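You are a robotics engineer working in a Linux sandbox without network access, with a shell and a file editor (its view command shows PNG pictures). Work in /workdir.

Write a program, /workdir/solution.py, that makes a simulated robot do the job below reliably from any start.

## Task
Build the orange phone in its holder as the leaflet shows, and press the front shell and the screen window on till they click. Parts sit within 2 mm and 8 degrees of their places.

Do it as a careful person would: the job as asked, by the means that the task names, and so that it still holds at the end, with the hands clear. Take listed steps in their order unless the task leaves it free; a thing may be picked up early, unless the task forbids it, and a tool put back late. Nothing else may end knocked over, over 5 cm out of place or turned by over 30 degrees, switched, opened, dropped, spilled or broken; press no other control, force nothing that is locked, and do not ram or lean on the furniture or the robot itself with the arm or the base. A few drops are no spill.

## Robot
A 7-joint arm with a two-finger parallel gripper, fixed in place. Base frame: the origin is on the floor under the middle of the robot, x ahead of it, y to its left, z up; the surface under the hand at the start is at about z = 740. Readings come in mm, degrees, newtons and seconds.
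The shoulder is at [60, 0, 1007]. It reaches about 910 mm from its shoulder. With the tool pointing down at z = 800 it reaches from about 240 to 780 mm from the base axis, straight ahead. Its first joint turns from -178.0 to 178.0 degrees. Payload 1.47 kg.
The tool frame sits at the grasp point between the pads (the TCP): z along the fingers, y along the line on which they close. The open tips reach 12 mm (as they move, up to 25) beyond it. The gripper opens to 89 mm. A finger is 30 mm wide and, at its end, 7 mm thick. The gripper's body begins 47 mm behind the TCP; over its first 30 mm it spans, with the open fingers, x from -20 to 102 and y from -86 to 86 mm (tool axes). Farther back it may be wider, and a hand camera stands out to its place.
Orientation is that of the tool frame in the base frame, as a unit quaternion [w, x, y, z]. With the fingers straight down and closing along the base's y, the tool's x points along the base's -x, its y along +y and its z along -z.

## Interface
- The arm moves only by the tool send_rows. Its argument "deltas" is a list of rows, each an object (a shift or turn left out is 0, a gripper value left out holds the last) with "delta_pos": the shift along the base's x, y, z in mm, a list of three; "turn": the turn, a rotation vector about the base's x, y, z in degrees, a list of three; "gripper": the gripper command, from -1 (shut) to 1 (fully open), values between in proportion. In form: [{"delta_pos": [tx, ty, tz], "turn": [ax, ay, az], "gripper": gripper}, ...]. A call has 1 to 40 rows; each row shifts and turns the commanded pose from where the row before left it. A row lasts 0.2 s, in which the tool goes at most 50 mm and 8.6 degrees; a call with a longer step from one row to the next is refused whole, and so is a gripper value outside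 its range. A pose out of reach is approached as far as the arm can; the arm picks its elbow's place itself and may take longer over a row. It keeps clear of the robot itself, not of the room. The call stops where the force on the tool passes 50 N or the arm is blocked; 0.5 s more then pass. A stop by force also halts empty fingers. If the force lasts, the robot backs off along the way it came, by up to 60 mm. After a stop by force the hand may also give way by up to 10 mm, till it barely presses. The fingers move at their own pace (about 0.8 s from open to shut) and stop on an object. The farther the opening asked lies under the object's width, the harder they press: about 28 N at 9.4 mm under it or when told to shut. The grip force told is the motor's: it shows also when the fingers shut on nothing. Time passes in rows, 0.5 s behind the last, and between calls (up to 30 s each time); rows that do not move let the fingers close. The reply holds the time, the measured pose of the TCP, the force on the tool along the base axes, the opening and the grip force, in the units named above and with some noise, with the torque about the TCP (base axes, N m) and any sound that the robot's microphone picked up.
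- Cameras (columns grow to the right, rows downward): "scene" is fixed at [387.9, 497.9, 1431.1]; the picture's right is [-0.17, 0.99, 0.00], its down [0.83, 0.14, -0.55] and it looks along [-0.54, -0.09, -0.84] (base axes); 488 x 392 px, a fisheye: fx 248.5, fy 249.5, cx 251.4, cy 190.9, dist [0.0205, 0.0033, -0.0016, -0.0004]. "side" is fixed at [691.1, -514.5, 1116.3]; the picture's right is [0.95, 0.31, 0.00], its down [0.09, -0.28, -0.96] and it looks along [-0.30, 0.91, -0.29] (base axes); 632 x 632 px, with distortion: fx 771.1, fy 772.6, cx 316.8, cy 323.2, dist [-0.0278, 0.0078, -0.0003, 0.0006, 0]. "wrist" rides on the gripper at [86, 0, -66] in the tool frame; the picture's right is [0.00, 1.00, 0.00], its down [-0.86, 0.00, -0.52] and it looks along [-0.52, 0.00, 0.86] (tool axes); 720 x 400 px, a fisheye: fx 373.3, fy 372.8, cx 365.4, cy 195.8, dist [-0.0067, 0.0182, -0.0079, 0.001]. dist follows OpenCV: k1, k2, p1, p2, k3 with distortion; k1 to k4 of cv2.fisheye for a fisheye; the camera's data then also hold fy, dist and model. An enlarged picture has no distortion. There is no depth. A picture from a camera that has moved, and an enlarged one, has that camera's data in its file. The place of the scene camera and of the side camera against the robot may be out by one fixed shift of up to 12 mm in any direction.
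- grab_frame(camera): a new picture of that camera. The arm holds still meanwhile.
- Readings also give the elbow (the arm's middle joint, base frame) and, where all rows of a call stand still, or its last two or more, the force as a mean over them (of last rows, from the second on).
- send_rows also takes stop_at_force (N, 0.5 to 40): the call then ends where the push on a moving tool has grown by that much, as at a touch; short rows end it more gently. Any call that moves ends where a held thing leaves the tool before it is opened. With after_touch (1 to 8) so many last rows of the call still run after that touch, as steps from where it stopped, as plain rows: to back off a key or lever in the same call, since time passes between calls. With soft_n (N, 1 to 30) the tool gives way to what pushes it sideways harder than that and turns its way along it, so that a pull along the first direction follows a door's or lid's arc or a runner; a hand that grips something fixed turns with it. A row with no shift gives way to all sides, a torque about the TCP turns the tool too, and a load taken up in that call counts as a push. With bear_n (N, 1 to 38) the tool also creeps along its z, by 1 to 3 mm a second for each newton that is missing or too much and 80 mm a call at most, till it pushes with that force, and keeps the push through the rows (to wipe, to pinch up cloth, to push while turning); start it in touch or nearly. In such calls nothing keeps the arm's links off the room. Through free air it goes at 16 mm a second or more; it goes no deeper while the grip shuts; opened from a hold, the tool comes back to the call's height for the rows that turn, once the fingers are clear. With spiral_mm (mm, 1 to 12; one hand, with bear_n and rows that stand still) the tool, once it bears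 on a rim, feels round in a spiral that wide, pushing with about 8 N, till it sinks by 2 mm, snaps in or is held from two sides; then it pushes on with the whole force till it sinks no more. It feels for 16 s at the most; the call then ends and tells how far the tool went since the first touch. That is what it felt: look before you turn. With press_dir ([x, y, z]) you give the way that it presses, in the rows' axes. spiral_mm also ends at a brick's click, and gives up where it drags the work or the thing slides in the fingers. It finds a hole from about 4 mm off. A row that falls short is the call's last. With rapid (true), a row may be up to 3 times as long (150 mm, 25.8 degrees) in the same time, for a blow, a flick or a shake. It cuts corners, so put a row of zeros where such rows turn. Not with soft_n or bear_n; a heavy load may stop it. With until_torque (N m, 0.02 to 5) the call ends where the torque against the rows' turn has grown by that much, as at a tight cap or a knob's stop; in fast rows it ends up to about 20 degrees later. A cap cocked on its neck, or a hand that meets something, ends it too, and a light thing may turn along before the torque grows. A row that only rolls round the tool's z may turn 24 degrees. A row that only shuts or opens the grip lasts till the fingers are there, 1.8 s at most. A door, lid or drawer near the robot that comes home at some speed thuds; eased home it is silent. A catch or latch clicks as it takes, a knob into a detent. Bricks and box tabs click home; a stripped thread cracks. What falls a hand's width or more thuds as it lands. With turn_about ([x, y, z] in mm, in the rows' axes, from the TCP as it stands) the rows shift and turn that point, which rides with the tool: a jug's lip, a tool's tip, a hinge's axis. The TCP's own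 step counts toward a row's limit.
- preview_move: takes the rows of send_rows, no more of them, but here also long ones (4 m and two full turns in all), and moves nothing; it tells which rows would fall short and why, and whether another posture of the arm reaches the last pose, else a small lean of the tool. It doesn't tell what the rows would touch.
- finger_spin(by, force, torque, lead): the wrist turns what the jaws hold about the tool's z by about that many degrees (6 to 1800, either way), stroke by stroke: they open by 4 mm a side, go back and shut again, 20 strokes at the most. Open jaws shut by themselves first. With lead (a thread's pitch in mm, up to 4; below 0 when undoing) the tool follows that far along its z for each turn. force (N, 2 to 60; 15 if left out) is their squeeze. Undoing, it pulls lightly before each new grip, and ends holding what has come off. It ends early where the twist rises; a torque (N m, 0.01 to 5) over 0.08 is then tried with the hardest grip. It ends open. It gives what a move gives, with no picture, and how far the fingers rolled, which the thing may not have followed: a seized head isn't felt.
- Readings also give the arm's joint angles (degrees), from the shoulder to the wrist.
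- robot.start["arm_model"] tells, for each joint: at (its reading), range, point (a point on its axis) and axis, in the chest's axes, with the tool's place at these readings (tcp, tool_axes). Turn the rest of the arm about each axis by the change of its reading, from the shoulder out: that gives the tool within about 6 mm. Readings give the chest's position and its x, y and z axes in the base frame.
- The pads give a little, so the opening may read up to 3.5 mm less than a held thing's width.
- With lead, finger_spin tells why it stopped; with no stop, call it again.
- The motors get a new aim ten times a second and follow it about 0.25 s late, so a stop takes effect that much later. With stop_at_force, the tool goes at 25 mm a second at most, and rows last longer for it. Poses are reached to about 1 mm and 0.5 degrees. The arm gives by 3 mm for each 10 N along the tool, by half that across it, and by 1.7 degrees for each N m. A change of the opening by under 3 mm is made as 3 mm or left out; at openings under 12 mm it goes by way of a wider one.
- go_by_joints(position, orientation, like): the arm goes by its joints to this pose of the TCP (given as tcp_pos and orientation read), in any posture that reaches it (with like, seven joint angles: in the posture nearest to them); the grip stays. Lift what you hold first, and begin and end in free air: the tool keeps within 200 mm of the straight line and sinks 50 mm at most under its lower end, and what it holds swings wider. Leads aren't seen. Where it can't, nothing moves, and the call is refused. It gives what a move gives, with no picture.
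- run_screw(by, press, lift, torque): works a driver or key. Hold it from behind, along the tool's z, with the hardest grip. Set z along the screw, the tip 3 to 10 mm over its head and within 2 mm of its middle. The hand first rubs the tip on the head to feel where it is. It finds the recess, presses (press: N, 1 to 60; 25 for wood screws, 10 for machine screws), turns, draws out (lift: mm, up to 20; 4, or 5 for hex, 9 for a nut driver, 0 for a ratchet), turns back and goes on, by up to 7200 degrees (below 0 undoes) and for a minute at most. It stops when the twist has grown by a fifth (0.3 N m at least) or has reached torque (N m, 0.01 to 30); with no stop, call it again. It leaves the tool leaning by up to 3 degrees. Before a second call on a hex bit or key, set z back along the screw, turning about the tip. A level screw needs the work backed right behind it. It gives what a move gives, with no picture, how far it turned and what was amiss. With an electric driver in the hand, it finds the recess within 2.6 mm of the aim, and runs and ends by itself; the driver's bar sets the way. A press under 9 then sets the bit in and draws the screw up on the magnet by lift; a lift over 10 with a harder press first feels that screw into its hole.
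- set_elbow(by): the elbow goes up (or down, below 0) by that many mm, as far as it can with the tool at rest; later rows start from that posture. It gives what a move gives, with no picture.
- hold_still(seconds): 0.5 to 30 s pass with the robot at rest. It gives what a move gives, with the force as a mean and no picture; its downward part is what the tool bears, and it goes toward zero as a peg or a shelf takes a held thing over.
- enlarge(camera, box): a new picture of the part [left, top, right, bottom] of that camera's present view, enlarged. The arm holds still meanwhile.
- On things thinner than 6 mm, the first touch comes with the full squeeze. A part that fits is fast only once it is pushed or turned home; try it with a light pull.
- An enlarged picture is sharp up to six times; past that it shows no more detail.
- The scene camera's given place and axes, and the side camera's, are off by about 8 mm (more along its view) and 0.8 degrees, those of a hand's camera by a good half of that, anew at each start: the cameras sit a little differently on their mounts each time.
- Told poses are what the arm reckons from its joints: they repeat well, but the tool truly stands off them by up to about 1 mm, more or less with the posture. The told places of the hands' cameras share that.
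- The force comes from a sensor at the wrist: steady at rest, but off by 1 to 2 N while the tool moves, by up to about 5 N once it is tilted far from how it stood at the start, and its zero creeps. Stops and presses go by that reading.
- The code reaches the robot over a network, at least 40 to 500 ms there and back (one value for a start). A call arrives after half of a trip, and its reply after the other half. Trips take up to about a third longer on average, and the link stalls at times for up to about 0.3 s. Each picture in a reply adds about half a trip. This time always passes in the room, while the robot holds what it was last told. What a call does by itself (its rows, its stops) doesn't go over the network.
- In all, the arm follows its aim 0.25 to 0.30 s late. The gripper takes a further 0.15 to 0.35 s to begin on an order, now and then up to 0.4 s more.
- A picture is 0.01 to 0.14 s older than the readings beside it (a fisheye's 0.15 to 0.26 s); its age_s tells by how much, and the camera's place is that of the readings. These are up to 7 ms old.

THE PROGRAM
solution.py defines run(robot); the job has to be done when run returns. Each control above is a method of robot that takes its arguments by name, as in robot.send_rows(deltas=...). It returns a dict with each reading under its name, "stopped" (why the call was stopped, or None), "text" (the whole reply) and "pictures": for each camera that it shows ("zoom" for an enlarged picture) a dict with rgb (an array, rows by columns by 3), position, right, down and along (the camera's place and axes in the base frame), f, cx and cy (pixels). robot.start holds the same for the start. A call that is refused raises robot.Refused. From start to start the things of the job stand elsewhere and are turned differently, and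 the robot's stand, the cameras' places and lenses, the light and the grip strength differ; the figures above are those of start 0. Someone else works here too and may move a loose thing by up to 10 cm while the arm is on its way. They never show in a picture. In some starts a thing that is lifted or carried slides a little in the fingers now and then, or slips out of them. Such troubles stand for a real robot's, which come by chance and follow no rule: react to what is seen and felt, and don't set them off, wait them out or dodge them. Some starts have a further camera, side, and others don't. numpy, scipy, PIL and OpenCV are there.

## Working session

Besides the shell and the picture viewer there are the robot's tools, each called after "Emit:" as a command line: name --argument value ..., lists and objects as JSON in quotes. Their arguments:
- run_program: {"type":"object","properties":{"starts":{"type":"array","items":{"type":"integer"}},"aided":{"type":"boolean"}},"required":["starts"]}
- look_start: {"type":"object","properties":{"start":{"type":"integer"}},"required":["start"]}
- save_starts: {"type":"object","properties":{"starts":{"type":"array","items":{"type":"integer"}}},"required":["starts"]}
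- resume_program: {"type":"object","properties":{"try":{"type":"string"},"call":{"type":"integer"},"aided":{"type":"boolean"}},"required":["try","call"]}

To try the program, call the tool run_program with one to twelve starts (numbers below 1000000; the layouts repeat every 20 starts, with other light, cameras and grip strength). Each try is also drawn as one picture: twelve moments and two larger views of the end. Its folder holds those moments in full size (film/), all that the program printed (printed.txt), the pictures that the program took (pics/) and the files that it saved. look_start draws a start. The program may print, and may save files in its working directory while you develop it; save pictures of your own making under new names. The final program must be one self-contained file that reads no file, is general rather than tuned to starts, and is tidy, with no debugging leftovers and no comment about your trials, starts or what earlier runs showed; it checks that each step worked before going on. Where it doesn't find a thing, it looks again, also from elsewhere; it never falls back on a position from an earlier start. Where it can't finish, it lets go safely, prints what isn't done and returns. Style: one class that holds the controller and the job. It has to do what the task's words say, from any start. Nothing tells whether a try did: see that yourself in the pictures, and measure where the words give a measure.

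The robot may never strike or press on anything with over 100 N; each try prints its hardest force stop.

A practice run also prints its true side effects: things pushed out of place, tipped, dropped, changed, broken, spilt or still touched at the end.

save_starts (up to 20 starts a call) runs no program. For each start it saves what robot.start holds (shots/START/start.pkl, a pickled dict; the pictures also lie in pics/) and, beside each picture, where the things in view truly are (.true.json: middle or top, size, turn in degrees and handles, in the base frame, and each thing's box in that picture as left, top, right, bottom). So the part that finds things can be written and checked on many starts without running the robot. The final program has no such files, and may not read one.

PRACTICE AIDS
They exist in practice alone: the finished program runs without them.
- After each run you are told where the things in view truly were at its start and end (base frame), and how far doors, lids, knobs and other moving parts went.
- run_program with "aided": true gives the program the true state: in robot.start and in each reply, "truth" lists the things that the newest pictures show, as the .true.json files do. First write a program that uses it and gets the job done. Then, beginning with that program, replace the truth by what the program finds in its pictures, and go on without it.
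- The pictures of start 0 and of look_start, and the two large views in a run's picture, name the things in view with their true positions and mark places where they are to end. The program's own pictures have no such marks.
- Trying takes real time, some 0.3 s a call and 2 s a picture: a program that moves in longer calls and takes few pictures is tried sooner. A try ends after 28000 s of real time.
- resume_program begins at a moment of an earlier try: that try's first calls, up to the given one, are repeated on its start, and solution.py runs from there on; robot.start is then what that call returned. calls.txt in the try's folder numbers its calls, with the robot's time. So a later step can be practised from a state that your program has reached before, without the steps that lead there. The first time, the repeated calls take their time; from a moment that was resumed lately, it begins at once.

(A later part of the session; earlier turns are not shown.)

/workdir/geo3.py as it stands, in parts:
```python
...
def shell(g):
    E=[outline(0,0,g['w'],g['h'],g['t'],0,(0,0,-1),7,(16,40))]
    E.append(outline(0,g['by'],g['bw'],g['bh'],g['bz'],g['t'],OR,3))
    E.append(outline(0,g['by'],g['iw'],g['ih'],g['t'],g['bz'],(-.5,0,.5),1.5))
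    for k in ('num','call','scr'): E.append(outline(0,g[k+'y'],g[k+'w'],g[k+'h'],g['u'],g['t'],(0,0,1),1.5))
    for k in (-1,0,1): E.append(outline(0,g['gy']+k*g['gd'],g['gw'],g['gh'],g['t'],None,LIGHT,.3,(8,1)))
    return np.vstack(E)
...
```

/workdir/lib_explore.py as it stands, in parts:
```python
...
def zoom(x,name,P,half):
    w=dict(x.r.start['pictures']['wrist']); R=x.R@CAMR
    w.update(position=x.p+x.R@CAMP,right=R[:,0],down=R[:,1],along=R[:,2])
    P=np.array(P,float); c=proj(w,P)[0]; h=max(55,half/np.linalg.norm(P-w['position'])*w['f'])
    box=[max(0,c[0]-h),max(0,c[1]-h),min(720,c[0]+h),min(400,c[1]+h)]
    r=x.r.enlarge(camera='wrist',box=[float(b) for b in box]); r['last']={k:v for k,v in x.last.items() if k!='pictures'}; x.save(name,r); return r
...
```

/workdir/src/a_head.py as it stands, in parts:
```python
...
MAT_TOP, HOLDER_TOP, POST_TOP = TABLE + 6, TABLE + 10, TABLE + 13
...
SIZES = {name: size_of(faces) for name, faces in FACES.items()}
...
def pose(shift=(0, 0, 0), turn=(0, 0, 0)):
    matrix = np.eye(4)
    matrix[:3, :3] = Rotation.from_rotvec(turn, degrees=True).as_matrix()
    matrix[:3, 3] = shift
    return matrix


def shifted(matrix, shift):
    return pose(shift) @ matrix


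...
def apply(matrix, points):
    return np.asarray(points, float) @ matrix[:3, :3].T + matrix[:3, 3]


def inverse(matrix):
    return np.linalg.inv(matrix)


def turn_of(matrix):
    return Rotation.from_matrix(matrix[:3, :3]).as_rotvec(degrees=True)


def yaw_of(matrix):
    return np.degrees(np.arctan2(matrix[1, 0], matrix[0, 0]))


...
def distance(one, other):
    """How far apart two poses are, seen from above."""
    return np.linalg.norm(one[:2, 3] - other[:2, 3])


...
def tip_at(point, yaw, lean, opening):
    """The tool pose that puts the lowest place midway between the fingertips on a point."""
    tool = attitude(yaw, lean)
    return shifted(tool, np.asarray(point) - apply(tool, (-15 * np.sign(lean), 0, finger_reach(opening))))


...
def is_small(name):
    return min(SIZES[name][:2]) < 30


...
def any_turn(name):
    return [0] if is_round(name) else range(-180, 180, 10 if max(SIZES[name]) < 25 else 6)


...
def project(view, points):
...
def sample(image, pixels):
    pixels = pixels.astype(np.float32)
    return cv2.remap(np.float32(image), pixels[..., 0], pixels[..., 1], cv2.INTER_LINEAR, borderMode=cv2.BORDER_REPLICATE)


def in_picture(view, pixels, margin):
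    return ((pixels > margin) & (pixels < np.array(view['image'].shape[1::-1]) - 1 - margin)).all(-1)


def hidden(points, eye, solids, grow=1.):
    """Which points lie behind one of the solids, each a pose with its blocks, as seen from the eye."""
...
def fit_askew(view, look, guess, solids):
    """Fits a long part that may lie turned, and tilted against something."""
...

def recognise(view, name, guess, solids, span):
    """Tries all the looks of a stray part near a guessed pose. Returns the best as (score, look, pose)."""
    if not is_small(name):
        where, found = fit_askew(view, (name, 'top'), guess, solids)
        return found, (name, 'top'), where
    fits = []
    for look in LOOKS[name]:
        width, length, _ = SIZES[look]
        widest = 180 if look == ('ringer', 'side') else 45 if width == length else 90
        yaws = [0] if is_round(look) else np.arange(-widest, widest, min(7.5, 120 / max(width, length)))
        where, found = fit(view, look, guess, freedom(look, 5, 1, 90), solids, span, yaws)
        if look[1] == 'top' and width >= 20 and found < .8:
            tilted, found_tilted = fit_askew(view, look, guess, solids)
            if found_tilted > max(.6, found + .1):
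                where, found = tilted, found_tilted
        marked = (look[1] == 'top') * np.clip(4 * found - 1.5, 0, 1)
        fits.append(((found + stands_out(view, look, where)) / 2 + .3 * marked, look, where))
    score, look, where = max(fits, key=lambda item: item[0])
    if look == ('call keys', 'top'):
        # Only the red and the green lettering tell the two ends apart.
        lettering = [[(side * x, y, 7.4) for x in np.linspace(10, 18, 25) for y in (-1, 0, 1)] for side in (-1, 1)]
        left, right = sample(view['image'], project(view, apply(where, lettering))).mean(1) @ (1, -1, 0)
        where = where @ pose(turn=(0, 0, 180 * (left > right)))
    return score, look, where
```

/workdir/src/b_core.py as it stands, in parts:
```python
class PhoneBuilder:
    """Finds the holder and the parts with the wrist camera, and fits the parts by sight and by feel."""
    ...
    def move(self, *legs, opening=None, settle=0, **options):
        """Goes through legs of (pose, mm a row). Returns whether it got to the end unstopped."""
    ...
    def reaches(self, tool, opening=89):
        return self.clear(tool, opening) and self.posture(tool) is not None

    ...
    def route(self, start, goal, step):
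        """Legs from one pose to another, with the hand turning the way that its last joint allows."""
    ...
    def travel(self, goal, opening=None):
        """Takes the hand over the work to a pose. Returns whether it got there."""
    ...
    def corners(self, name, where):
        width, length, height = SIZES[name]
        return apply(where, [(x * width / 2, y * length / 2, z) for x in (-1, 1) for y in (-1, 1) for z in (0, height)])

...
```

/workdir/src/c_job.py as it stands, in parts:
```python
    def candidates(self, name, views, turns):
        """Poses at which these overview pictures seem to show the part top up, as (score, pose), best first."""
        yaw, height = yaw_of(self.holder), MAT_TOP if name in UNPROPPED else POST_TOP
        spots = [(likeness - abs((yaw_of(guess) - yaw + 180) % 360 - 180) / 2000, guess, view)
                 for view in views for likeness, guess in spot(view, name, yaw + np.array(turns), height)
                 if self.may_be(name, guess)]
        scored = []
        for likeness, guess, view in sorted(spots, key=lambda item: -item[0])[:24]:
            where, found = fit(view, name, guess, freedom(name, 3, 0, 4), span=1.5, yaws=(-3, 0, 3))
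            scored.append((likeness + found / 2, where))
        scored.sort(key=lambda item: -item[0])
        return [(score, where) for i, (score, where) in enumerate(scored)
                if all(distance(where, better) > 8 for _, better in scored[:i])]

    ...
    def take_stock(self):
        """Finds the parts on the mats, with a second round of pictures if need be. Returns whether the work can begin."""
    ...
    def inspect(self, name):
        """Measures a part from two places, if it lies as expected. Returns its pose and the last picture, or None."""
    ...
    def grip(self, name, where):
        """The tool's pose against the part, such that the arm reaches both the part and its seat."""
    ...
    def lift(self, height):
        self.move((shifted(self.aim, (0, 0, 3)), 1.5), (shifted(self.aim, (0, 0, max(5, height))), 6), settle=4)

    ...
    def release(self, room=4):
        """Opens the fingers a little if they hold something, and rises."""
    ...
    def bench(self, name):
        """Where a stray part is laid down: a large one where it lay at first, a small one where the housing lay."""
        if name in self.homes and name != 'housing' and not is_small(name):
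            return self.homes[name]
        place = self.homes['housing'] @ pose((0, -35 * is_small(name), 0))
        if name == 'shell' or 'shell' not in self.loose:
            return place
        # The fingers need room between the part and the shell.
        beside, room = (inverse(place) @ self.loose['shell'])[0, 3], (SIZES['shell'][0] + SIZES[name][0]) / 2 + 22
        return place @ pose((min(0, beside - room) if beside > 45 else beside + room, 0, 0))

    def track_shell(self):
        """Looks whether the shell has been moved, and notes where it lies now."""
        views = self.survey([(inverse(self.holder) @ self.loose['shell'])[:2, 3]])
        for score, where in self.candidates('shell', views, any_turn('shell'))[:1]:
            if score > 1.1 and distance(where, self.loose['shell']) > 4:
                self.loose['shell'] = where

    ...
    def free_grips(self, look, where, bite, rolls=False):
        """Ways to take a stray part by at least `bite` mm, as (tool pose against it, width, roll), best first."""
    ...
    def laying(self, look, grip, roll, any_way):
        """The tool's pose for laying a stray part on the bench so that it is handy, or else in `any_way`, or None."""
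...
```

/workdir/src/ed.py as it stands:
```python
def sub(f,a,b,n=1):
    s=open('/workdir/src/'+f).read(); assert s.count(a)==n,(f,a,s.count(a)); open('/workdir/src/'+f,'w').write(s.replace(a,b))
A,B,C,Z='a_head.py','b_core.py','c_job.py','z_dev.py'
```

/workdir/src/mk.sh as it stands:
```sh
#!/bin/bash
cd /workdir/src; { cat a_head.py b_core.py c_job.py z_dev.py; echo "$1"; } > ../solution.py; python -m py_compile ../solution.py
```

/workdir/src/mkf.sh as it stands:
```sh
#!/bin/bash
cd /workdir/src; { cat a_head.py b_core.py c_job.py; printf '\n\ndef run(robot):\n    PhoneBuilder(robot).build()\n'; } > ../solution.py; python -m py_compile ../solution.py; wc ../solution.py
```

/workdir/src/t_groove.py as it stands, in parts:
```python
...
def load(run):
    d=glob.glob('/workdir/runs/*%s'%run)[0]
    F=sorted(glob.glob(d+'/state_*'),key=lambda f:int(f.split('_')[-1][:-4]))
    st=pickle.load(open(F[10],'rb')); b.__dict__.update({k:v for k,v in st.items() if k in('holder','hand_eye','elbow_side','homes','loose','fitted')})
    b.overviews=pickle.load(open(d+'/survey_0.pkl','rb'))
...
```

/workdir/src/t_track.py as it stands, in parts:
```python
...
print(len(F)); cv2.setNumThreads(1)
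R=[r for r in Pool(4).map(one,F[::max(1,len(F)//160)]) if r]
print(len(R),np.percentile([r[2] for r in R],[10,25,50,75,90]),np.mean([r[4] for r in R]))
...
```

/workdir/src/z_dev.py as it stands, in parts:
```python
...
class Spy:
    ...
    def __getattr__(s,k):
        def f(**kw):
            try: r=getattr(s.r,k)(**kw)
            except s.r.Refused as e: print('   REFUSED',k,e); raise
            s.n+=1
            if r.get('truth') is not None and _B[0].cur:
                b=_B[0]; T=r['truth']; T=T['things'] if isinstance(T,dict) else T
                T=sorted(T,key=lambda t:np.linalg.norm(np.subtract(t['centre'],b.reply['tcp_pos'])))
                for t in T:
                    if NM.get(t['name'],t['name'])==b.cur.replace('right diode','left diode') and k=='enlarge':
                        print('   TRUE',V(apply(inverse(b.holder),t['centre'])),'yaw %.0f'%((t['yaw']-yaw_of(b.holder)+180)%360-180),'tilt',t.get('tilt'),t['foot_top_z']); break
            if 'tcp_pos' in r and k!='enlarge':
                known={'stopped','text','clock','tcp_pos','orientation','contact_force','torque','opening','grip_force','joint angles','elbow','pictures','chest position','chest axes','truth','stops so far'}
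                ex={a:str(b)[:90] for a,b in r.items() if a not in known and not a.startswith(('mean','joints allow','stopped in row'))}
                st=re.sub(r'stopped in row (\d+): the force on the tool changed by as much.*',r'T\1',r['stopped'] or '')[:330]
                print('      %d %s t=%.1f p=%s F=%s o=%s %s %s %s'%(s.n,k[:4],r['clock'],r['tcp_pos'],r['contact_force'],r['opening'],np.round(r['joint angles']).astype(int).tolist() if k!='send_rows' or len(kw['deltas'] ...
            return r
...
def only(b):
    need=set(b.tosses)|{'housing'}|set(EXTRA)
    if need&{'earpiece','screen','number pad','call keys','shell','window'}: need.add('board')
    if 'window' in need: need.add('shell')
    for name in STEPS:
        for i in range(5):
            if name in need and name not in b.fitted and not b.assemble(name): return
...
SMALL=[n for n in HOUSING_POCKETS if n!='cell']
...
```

View /workdir/v/a.png

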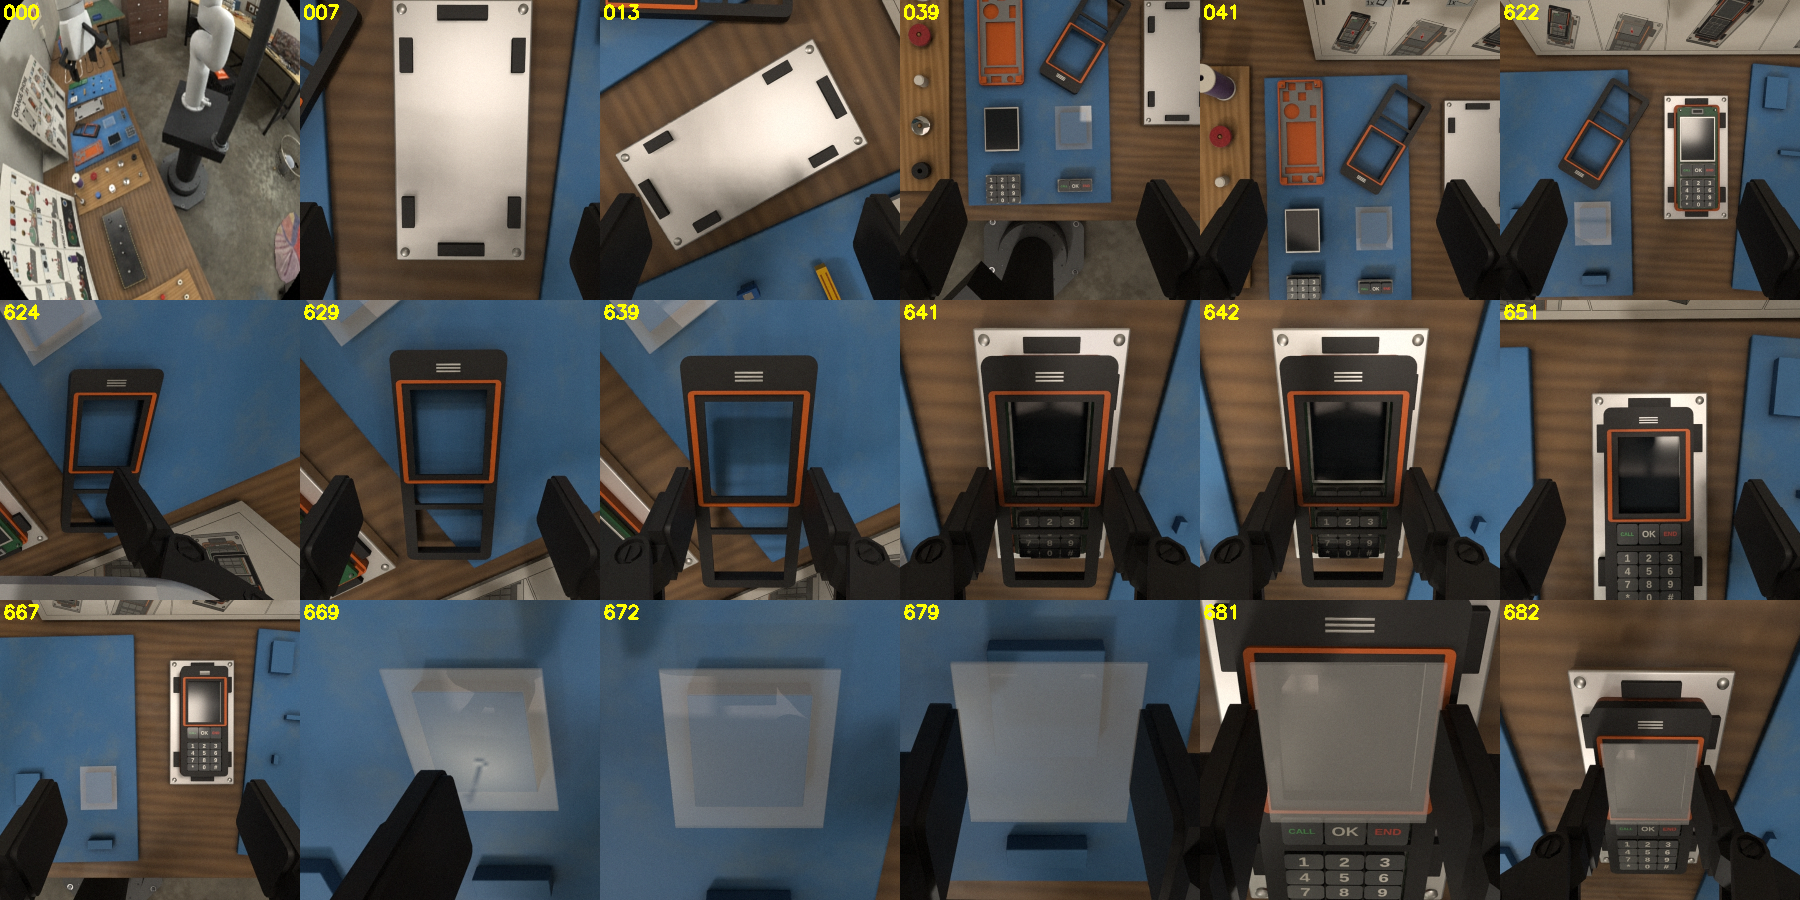

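```bash
cd /workdir; python - <<'EOF'
import cv2,numpy as np,glob,json
seen={}
for d in sorted(glob.glob('/workdir/runs/0[2-5]*')):
    s=int(d.split('start')[-1])
    f=sorted(glob.glob(d+'/pics/*zoom.json'))
    ov=[x for x in f[:16] if json.load(open(x))['position'][2]>1010]
    if len(ov)>=4 and int(ov[0].split('/')[-1][:3])>25: seen[s]=ov[1][:-4]+'png'
print(len(seen))
ims=[]
for s,x in sorted(seen.items()):
    im=cv2.imread(x); h=im.shape[0]; im=cv2.resize(im[int(.12*h):int(.78*h),int(.15*h):int(.85*h)],(128,120)); cv2.putText(im,str(s),(2,12),0,.45,(0,255,255),1); ims.append(im)
while len(ims)%15: ims.append(ims[0]*0)
cv2.imwrite('v/a.png',np.vstack([np.hstack(ims[i:i+15]) for i in range(0,len(ims),15)]))
EOF
ls shots | wc -l
```

```text
62
20
```

View /workdir/v/a.png

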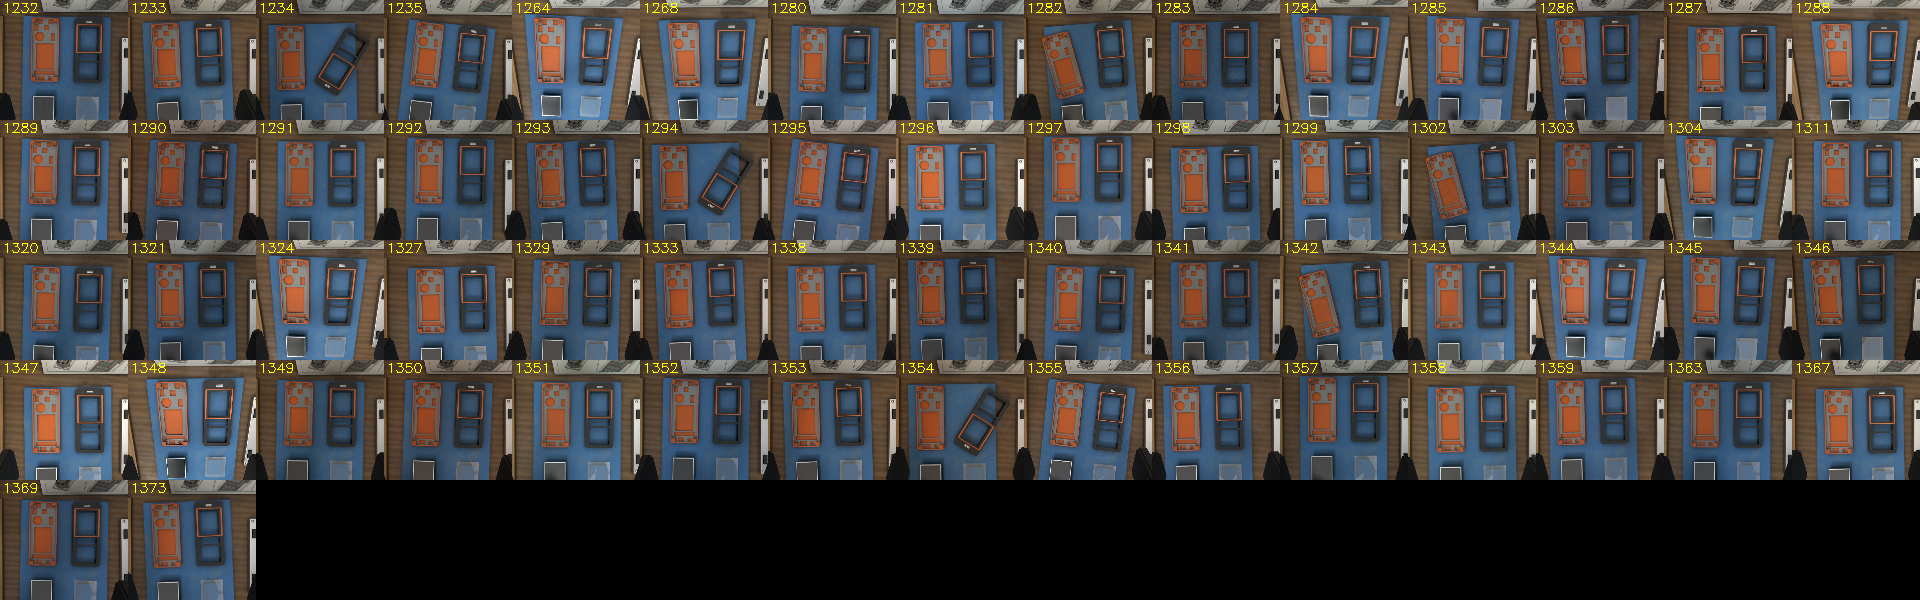

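```bash
cd /workdir/src; cat t_grip.py | head -30; sed -n '/^def hidden/,/^def /p;/^def in_picture/,/^def /p;/^def sample/,/^def /p' a_head.py; cat > /tmp/e.py <<'EOF'
from ed import *
sub(A,'''def recognise(view, name, guess, solids, span):
    """Tries all the looks of a stray part near a guessed pose. Returns the best as (score, look, pose)."""
    if not is_small(name):
        where, found = fit_askew(view, (name, 'top'), guess, solids)
        return found, (name, 'top'), where
''','''def keypad_end(view, where):
    """How clearly the bars round the shell's keypad show in the shell's own colour, with the shell at this pose."""
    sides, bars = (apply(where, [(x, y, 9.9) for x in (-25, 25) for y in ys])
                   for ys in ([*range(-17, -8), *range(56, 62)], range(-62, -26)))
    own, colours = (np.log(sample(view['image'], project(view, points)[None])[0] + 25.) for points in (sides, bars))
    seen = in_picture(view, project(view, bars), 2) & ~hidden(bars, view['camera'][:3, 3], view['fingers'])
    return np.maximum(.2 - np.linalg.norm(colours - np.median(own, axis=0), axis=1), -.2) @ seen


def right_way_round(view, name, where):
    """Turns a pose end for end if need be, for the two parts whose outlines hardly tell their ends apart."""
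    if name == 'shell':
        return max(where, where @ pose((0, 48, 0), (0, 0, 180)), key=lambda way: keypad_end(view, way))
    if name == 'call keys':
        # The lettering is green on the left and red on the right.
        lettering = [[(side * x, y, 7.4) for x in np.linspace(10, 18, 25) for y in (-1, 0, 1)] for side in (-1, 1)]
        left, right = sample(view['image'], project(view, apply(where, lettering))).mean(1) @ (1, -1, 0)
        return where @ pose(turn=(0, 0, 180 * (left > right)))
    return where


def recognise(view, name, guess, solids, span):
    """Tries all the looks of a stray part near a guessed pose. Returns the best as (score, look, pose)."""
    if not is_small(name):
        where, found = fit_askew(view, (name, 'top'), guess, solids)
        turned = right_way_round(view, name, where)
        if distance(where, turned) > 1:
            where, found = fit_askew(view, (name, 'top'), turned, solids)
        return found, (name, 'top'), where
''')
sub(A,'''    if look == ('call keys', 'top'):
        # Only the red and the green lettering tell the two ends apart.
        lettering = [[(side * x, y, 7.4) for x in np.linspace(10, 18, 25) for y in (-1, 0, 1)] for side in (-1, 1)]
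        left, right = sample(view['image'], project(view, apply(where, lettering))).mean(1) @ (1, -1, 0)
        where = where @ pose(turn=(0, 0, 180 * (left > right)))
    return score, look, where
''','''    return score, look, right_way_round(view, name, where) if look[1] == 'top' else where
''')
sub(C,'''            scored.append((likeness + found / 2, where))
''','''            scored.append((likeness + found / 2, right_way_round(view, name, where) if name == 'shell' else where))
''')
EOF
PYTHONPATH=. python /tmp/e.py; ./mkf.sh
cat > t_ends.py <<'EOF'
exec(open('/workdir/src/t_grip.py').read().split("if __name__")[0])
import glob,sys
from multiprocessing import Pool
FL=pose((0,48,0),(0,0,180))
def one(d):
    out=[]
    try: L=open(d+'/log.txt').read()
    except: return out
    for n,f in re.findall(r'fit#(\d+) shell/top f=([\d.]+)',L):
        if float(f)<.7: continue
        try: p=pickle.load(open(d+'/fit%04d.pkl'%int(n),'rb'))
        except: continue
        v=p['view']
        if any(o[1]==v['id'] for o in out): continue
        v['image']=cv2.imread(d+'/img%04d.jpg'%v['id'])[:,:,::-1].astype(np.float32)
        out.append((d[14:],v['id'],round(keypad_end(v,p['M']),1),round(keypad_end(v,p['M']@FL),1),f))
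    return out
def two(f):
    d=f.rsplit('/',1)[0]
    F=sorted((int(g.split('_')[-1][:-4]),g) for g in glob.glob(d+'/state_*'))
    if not F: return
    st=pickle.load(open(F[0][1],'rb')); b.__dict__.update({k:v for k,v in st.items() if k in('holder','hand_eye','elbow_side','homes','loose','fitted')})
    V=pickle.load(open(f,'rb'))[:2]; c=b.candidates('shell',V,any_turn('shell')); w=c[0][1]; h=b.candidates('housing',V,any_turn('housing'))
    hf=b.candidates('housing',V,range(150,210,6))
    return d[14:],round(c[0][0],2),round(yaw_of(inverse(b.holder)@w)),round(c[1][0],2) if len(c)>1 else 0,[(round(keypad_end(v,w),1),round(keypad_end(v,w@FL),1)) for v in V],round(h[0][0],2),round(hf[0][0],2)
cv2.setNumThreads(1)
with Pool(4) as P:
    R=sum(P.map(one,sorted(glob.glob('/workdir/runs/0[2-5]*'))),[])
    print(len(R)); [print(r) for r in sorted(R,key=lambda r:r[2]-r[3])[:6]]
    F=sorted(glob.glob('/workdir/runs/0[3-5]*/survey_0.pkl')); F=[f for i,f in enumerate(F) if i%3==0 or int(f.split('start')[1].split('/')[0])%20 in(2,14)]
    R=[r for r in P.map(two,F) if r]; print(len(R))
    for r in R:
        if abs(r[2])>10: print('T',r)
    for r in sorted(R,key=lambda r:min(a-c for a,c in r[4]))[:5]: print(r)
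    print('housing',min(r[5] for r in R),max(r[6] for r in R),'shell',min(r[1] for r in R),max(r[3] for r in R))
EOF
time python t_ends.py 2>&1 | sed 's/np.float[0-9]*//g'
```

```text
exec(open('/workdir/src/a_head.py').read()+open('/workdir/src/b_core.py').read()+open('/workdir/src/c_job.py').read())
import pickle,types
np.set_printoptions(precision=0,suppress=True,linewidth=200)
s=pickle.load(open('/workdir/shots/14/start.pkl','rb')); b=PhoneBuilder(types.SimpleNamespace(start=s))
level=lambda m: pose(m[:3,3],(0,0,yaw_of(m)))
H=pickle.load(open('/workdir/src/holders.pkl','rb'))
if __name__=='__main__':
  print(s['arm_model']['range'])
  b.holder=level(H[14]); b.holder[2,3]=750
  for yaw,p in((148,(-119,30,-1)),(180,(0,0,9)),(-32,(-119,30,-1))):
    for lean in (-20,-10,0,10,20):
        t=b.holder@b.tip_at(p,yaw,lean,58); print(yaw,lean,b.reaches(t),b.posture(t),b.posture(t,10))
def sample(image, pixels):
    pixels = pixels.astype(np.float32)
    return cv2.remap(np.float32(image), pixels[..., 0], pixels[..., 1], cv2.INTER_LINEAR, borderMode=cv2.BORDER_REPLICATE)


def in_picture(view, pixels, margin):
def in_picture(view, pixels, margin):
    return ((pixels > margin) & (pixels < np.array(view['image'].shape[1::-1]) - 1 - margin)).all(-1)


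def hidden(points, eye, solids, grow=1.):
def hidden(points, eye, solids, grow=1.):
    """Which points lie behind one of the solids, each a pose with its blocks, as seen from the eye."""
    covered = np.zeros(len(points), bool)
    for where, blocks in solids:
        start, end = apply(inverse(where), points), apply(inverse(where), eye)
        ray = end - start + 1e-9
        for x, y, width, length, bottom, top in blocks:
            low = (np.array([x - width / 2 - grow, y - length / 2 - grow, bottom]) - start) / ray
            high = (np.array([x + width / 2 + grow, y + length / 2 + grow, top - .3]) - start) / ray
            covered |= np.maximum(np.minimum(low, high).max(1), 0) < np.minimum(np.maximum(low, high).min(1), 1)
    return covered


def is_mat(colours):
 1693 12047 92132 ../solution.py
50
('028_start1059', 119, (-1.5), (-11.2), '0.98')
('037_start1224', 98, (-3.6), (-13.7), '0.94')
('037_start1225', 117, (0.8), (-12.7), '0.98')
('036_start1201', 570, (3.0), (-10.7), '0.99')
('028_start1059', 141, (2.8), (-12.1), '0.99')
('037_start1226', 79, (3.6), (-12.0), '0.99')
46
T ('030_start1074', (1.0), 148, (0.41), [((5.6), (-14.4)), ((11.7), (-14.4))], (1.37), (0.9))
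T ('031_start1094', (0.93), 148, (0.42), [((6.0), (-14.4)), ((12.7), (-14.4))], (1.36), (0.89))
T ('034_start1154', (1.0), 148, (0.43), [((5.9), (-14.4)), ((11.4), (-14.4))], (1.35), (0.89))
T ('040_start1234', (0.93), 148, (0.43), [((6.4), (-14.4)), ((13.0), (-14.4))], (1.37), (0.88))
T ('056_start1354', (0.95), 148, (0.44), [((5.3), (-14.4)), ((11.2), (-14.4))], (1.36), (0.89))
('039_start1246', (1.27), 2, (0.48), [((5.0), (0.0)), ((9.9), (-11.1))], (1.33), (0.87))
('034_start1168', (1.3), 1, (0.49), [((5.5), (0.0)), ((11.8), (-10.1))], (1.37), (0.94))
('055_start1343', (1.25), 0, (0.52), [((6.5), (0.0)), ((11.9), (-10.0))], (1.38), (0.89))
('037_start1222', (1.29), 4, (0.7), [((6.8), (0.0)), ((12.6), (-11.0))], (1.29), (0.85))
('035_start1184', (1.29), -2, (0.53), [((7.1), (0.0)), ((12.5), (-10.1))], (1.3), (0.89))
housing 1.29 0.94 shell 0.93 0.73
real	3m27.906s
user	6m42.235s
sys	0m2.294s
```

```bash
cd /workdir/src; sed -i 's/len(F)\/\/160/len(F)\/\/120/' t_track.py; time python t_track.py 2>&1 | sed 's/np.float[0-9]*//g'
```

```text
429
133 [0. 0. 0. 1. 1.] 3.8796992481203008
('033_start1148/survey_798.pkl', 'call keys', 0, [((1.34), 9)], 4)
('033_start1148/survey_1007.pkl', 'earpiece', 0, [((1.33), 9)], 5)
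('033_start1148/survey_949.pkl', 'earpiece', 0, [((1.33), 9)], 4)
('040_start1234/survey_169.pkl', 'ringer', 0, [((1.1), 48)], 4)
('040_start1234/survey_344.pkl', 'ringer', 0, [((0.91), 48)], 4)
('044_start1327/survey_492.pkl', 'mouthpiece', (0.65), [((0.75), 14)], 3)
('044_start1320/survey_245.pkl', 'left diode', 0, [((0.71), 18)], 3)
('035_start1190/survey_275.pkl', 'number pad', 0, [((0.7), 13)], 4)
('044_start1320/survey_381.pkl', 'mouthpiece', 0, [((0.7), 18)], 4)
('035_start1173/survey_248.pkl', 'number pad', 0, [((0.68), 18)], 4)
real	2m13.843s
user	4m22.450s
sys	0m1.316s
```

```bash
cd /workdir/src; cat > t_turned.py <<'EOF'
exec(open('/workdir/src/t_grip.py').read().split("if __name__")[0])
import glob,sys
from multiprocessing import Pool
S={}
for d in sorted(glob.glob('/workdir/runs/0[3-5]*')):
    F=sorted((int(g.split('_')[-1][:-4]),g) for g in glob.glob(d+'/state_*'))
    if F and 30<F[0][0]<60 and glob.glob(d+'/survey_0.pkl'): S[int(d.split('start')[1])%20]=F[0][1]
def one(k):
    st=pickle.load(open(S[k],'rb')); out=[]
    for name in('housing','shell'):
        b.__dict__.update({k:v for k,v in st.items() if k in('holder','hand_eye','elbow_side','homes','loose')})
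        b.fitted={} if name=='housing' else {'housing':np.eye(4)}
        line=''
        for yaw in range(-180,180,15):
            w=pose(b.homes[name][:3,3],(0,0,yaw_of(b.holder)+yaw)); look=(name,'top')
            g=b.grip(name,w)
            if g is not None and all(any(b.reaches(shifted(w@g@pose((0,s,0)),(0,0,l))) for s in {a,-a} for l in(20,35,50)) for a in(50,0)): line+='.'; continue
            b.chart=w[:2,3]-220,np.full((629,629),MAT_TOP)
            ok=any(b.laying(look,grip,roll,False) is not None for grip,width,roll in islice(b.free_grips(look,w,.5,False),20))
            line+='r' if ok else 'X'
        out.append(line)
    return k,out
with Pool(4) as P:
    for r in P.map(one,sorted(S)): print(r)
EOF
time python t_turned.py
```

```text
(0, ['........................', '........................'])
(1, ['........................', '........................'])
(2, ['........................', '........................'])
(3, ['rrr.....................', 'rrr...................rr'])
(4, ['........................', '........................'])
(5, ['........................', '........................'])
(6, ['........................', '........................'])
(7, ['.rr.....................', 'rr......................'])
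(8, ['........................', '........................'])
(9, ['........................', '........................'])
(10, ['rrr.....................', 'rrr....................r'])
(11, ['........................', '........................'])
(12, ['...r....................', '........................'])
(13, ['..rr....................', '.rr.....................'])
(14, ['..rr....................', '.rr.....................'])
(15, ['.rrr....................', '.rr.....................'])
(16, ['........................', '........................'])
(17, ['..rr....................', '.rr.....................'])
(18, ['........................', '........................'])
(19, ['........................', '........................'])
real	0m6.371s
user	0m12.007s
sys	0m0.122s
```

```bash
cd /workdir/src; cat > /tmp/e.py <<'EOF'
from ed import *
sub(C,"if score > 1.1 and distance","if score > .85 and distance")
sub(C,'''        place = self.homes['housing'] @ pose((0, -35 * is_small(name), 0))
''','''        place = pose(self.homes['housing'][:3, 3], turn_of(self.holder)) @ pose((0, -35 * is_small(name), 0))
''')
sub(C,'''        beside, room = (inverse(place) @ self.loose['shell'])[0, 3], (SIZES['shell'][0] + SIZES[name][0]) / 2 + 22
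        return place @ pose((min(0, beside - room) if beside > 45 else beside + room, 0, 0))
''','''        shell, room = self.corners('shell', inverse(place) @ self.loose['shell'])[:, 0], SIZES[name][0] / 2 + 22
        return place @ pose((min(0, shell.min() - room) if shell.mean() > 45 else shell.max() + room, 0, 0))
''')
EOF
PYTHONPATH=. python /tmp/e.py
cat > z_turn.py <<'EOF'
def turn_part(b,name,yaw,off):
    b.cur=name; w=b.inspect(name)[0]; w=pose((*w[:2,3],MAT_TOP),(0,0,yaw_of(w))); g=w@pose((*off,0),(0,0,yaw))
    for y,lean in product((0,180),(0,10,20)):
        G=tip_at((0,0,2),y,lean,58)
        if all(b.reaches(shifted(p@G,(0,0,h)),68) for p in(w,g) for h in(0,30)): break
    else: b.summary.append('cannot turn'); return
    b.travel(shifted(w@G,(0,0,25)),opening=72); b.move((w@G,3),settle=2); b.move(opening=48); b.lift(30)
    b.move(*b.route(b.aim,shifted(g@G,(0,0,30)),12),settle=4); b.move((shifted(g@G,(0,0,.5)),3),settle=2); b.move(opening=66); b.release()
    b.summary.append('turn %s %d'%(name,yaw))
def scen(b):
    g=b.rng; name='housing' if g.uniform()<.35 else 'shell'
    if abs(yaw_of(inverse(b.holder)@b.homes['shell']))>20: b.tosses=['housing','shell']
    else:
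        hard=[y for y in [*range(-180,-145,3),*range(150,180,3)] if b.grip('housing',b.homes[name]@pose(turn=(0,0,y))) is None and (name=='shell' or abs(y)>160)]
        yaw=g.choice(hard) if hard else g.choice([165,-165,180]) if name=='housing' else g.choice([150,-150,30,-30,180])
        turn_part(b,name,yaw,(9,-8) if name=='shell' else (0,-5))
        b.homes,b.loose,b.overviews={},{},[]; b.take_stock()
        b.tosses=[str(g.choice(SMALL+['shell']*5))]
    only(b)
PhoneBuilder.finish=scen
EXTRA=['shell']
EOF
./mk.sh "$(cat z_turn.py)"
```

```text
(no output)
```

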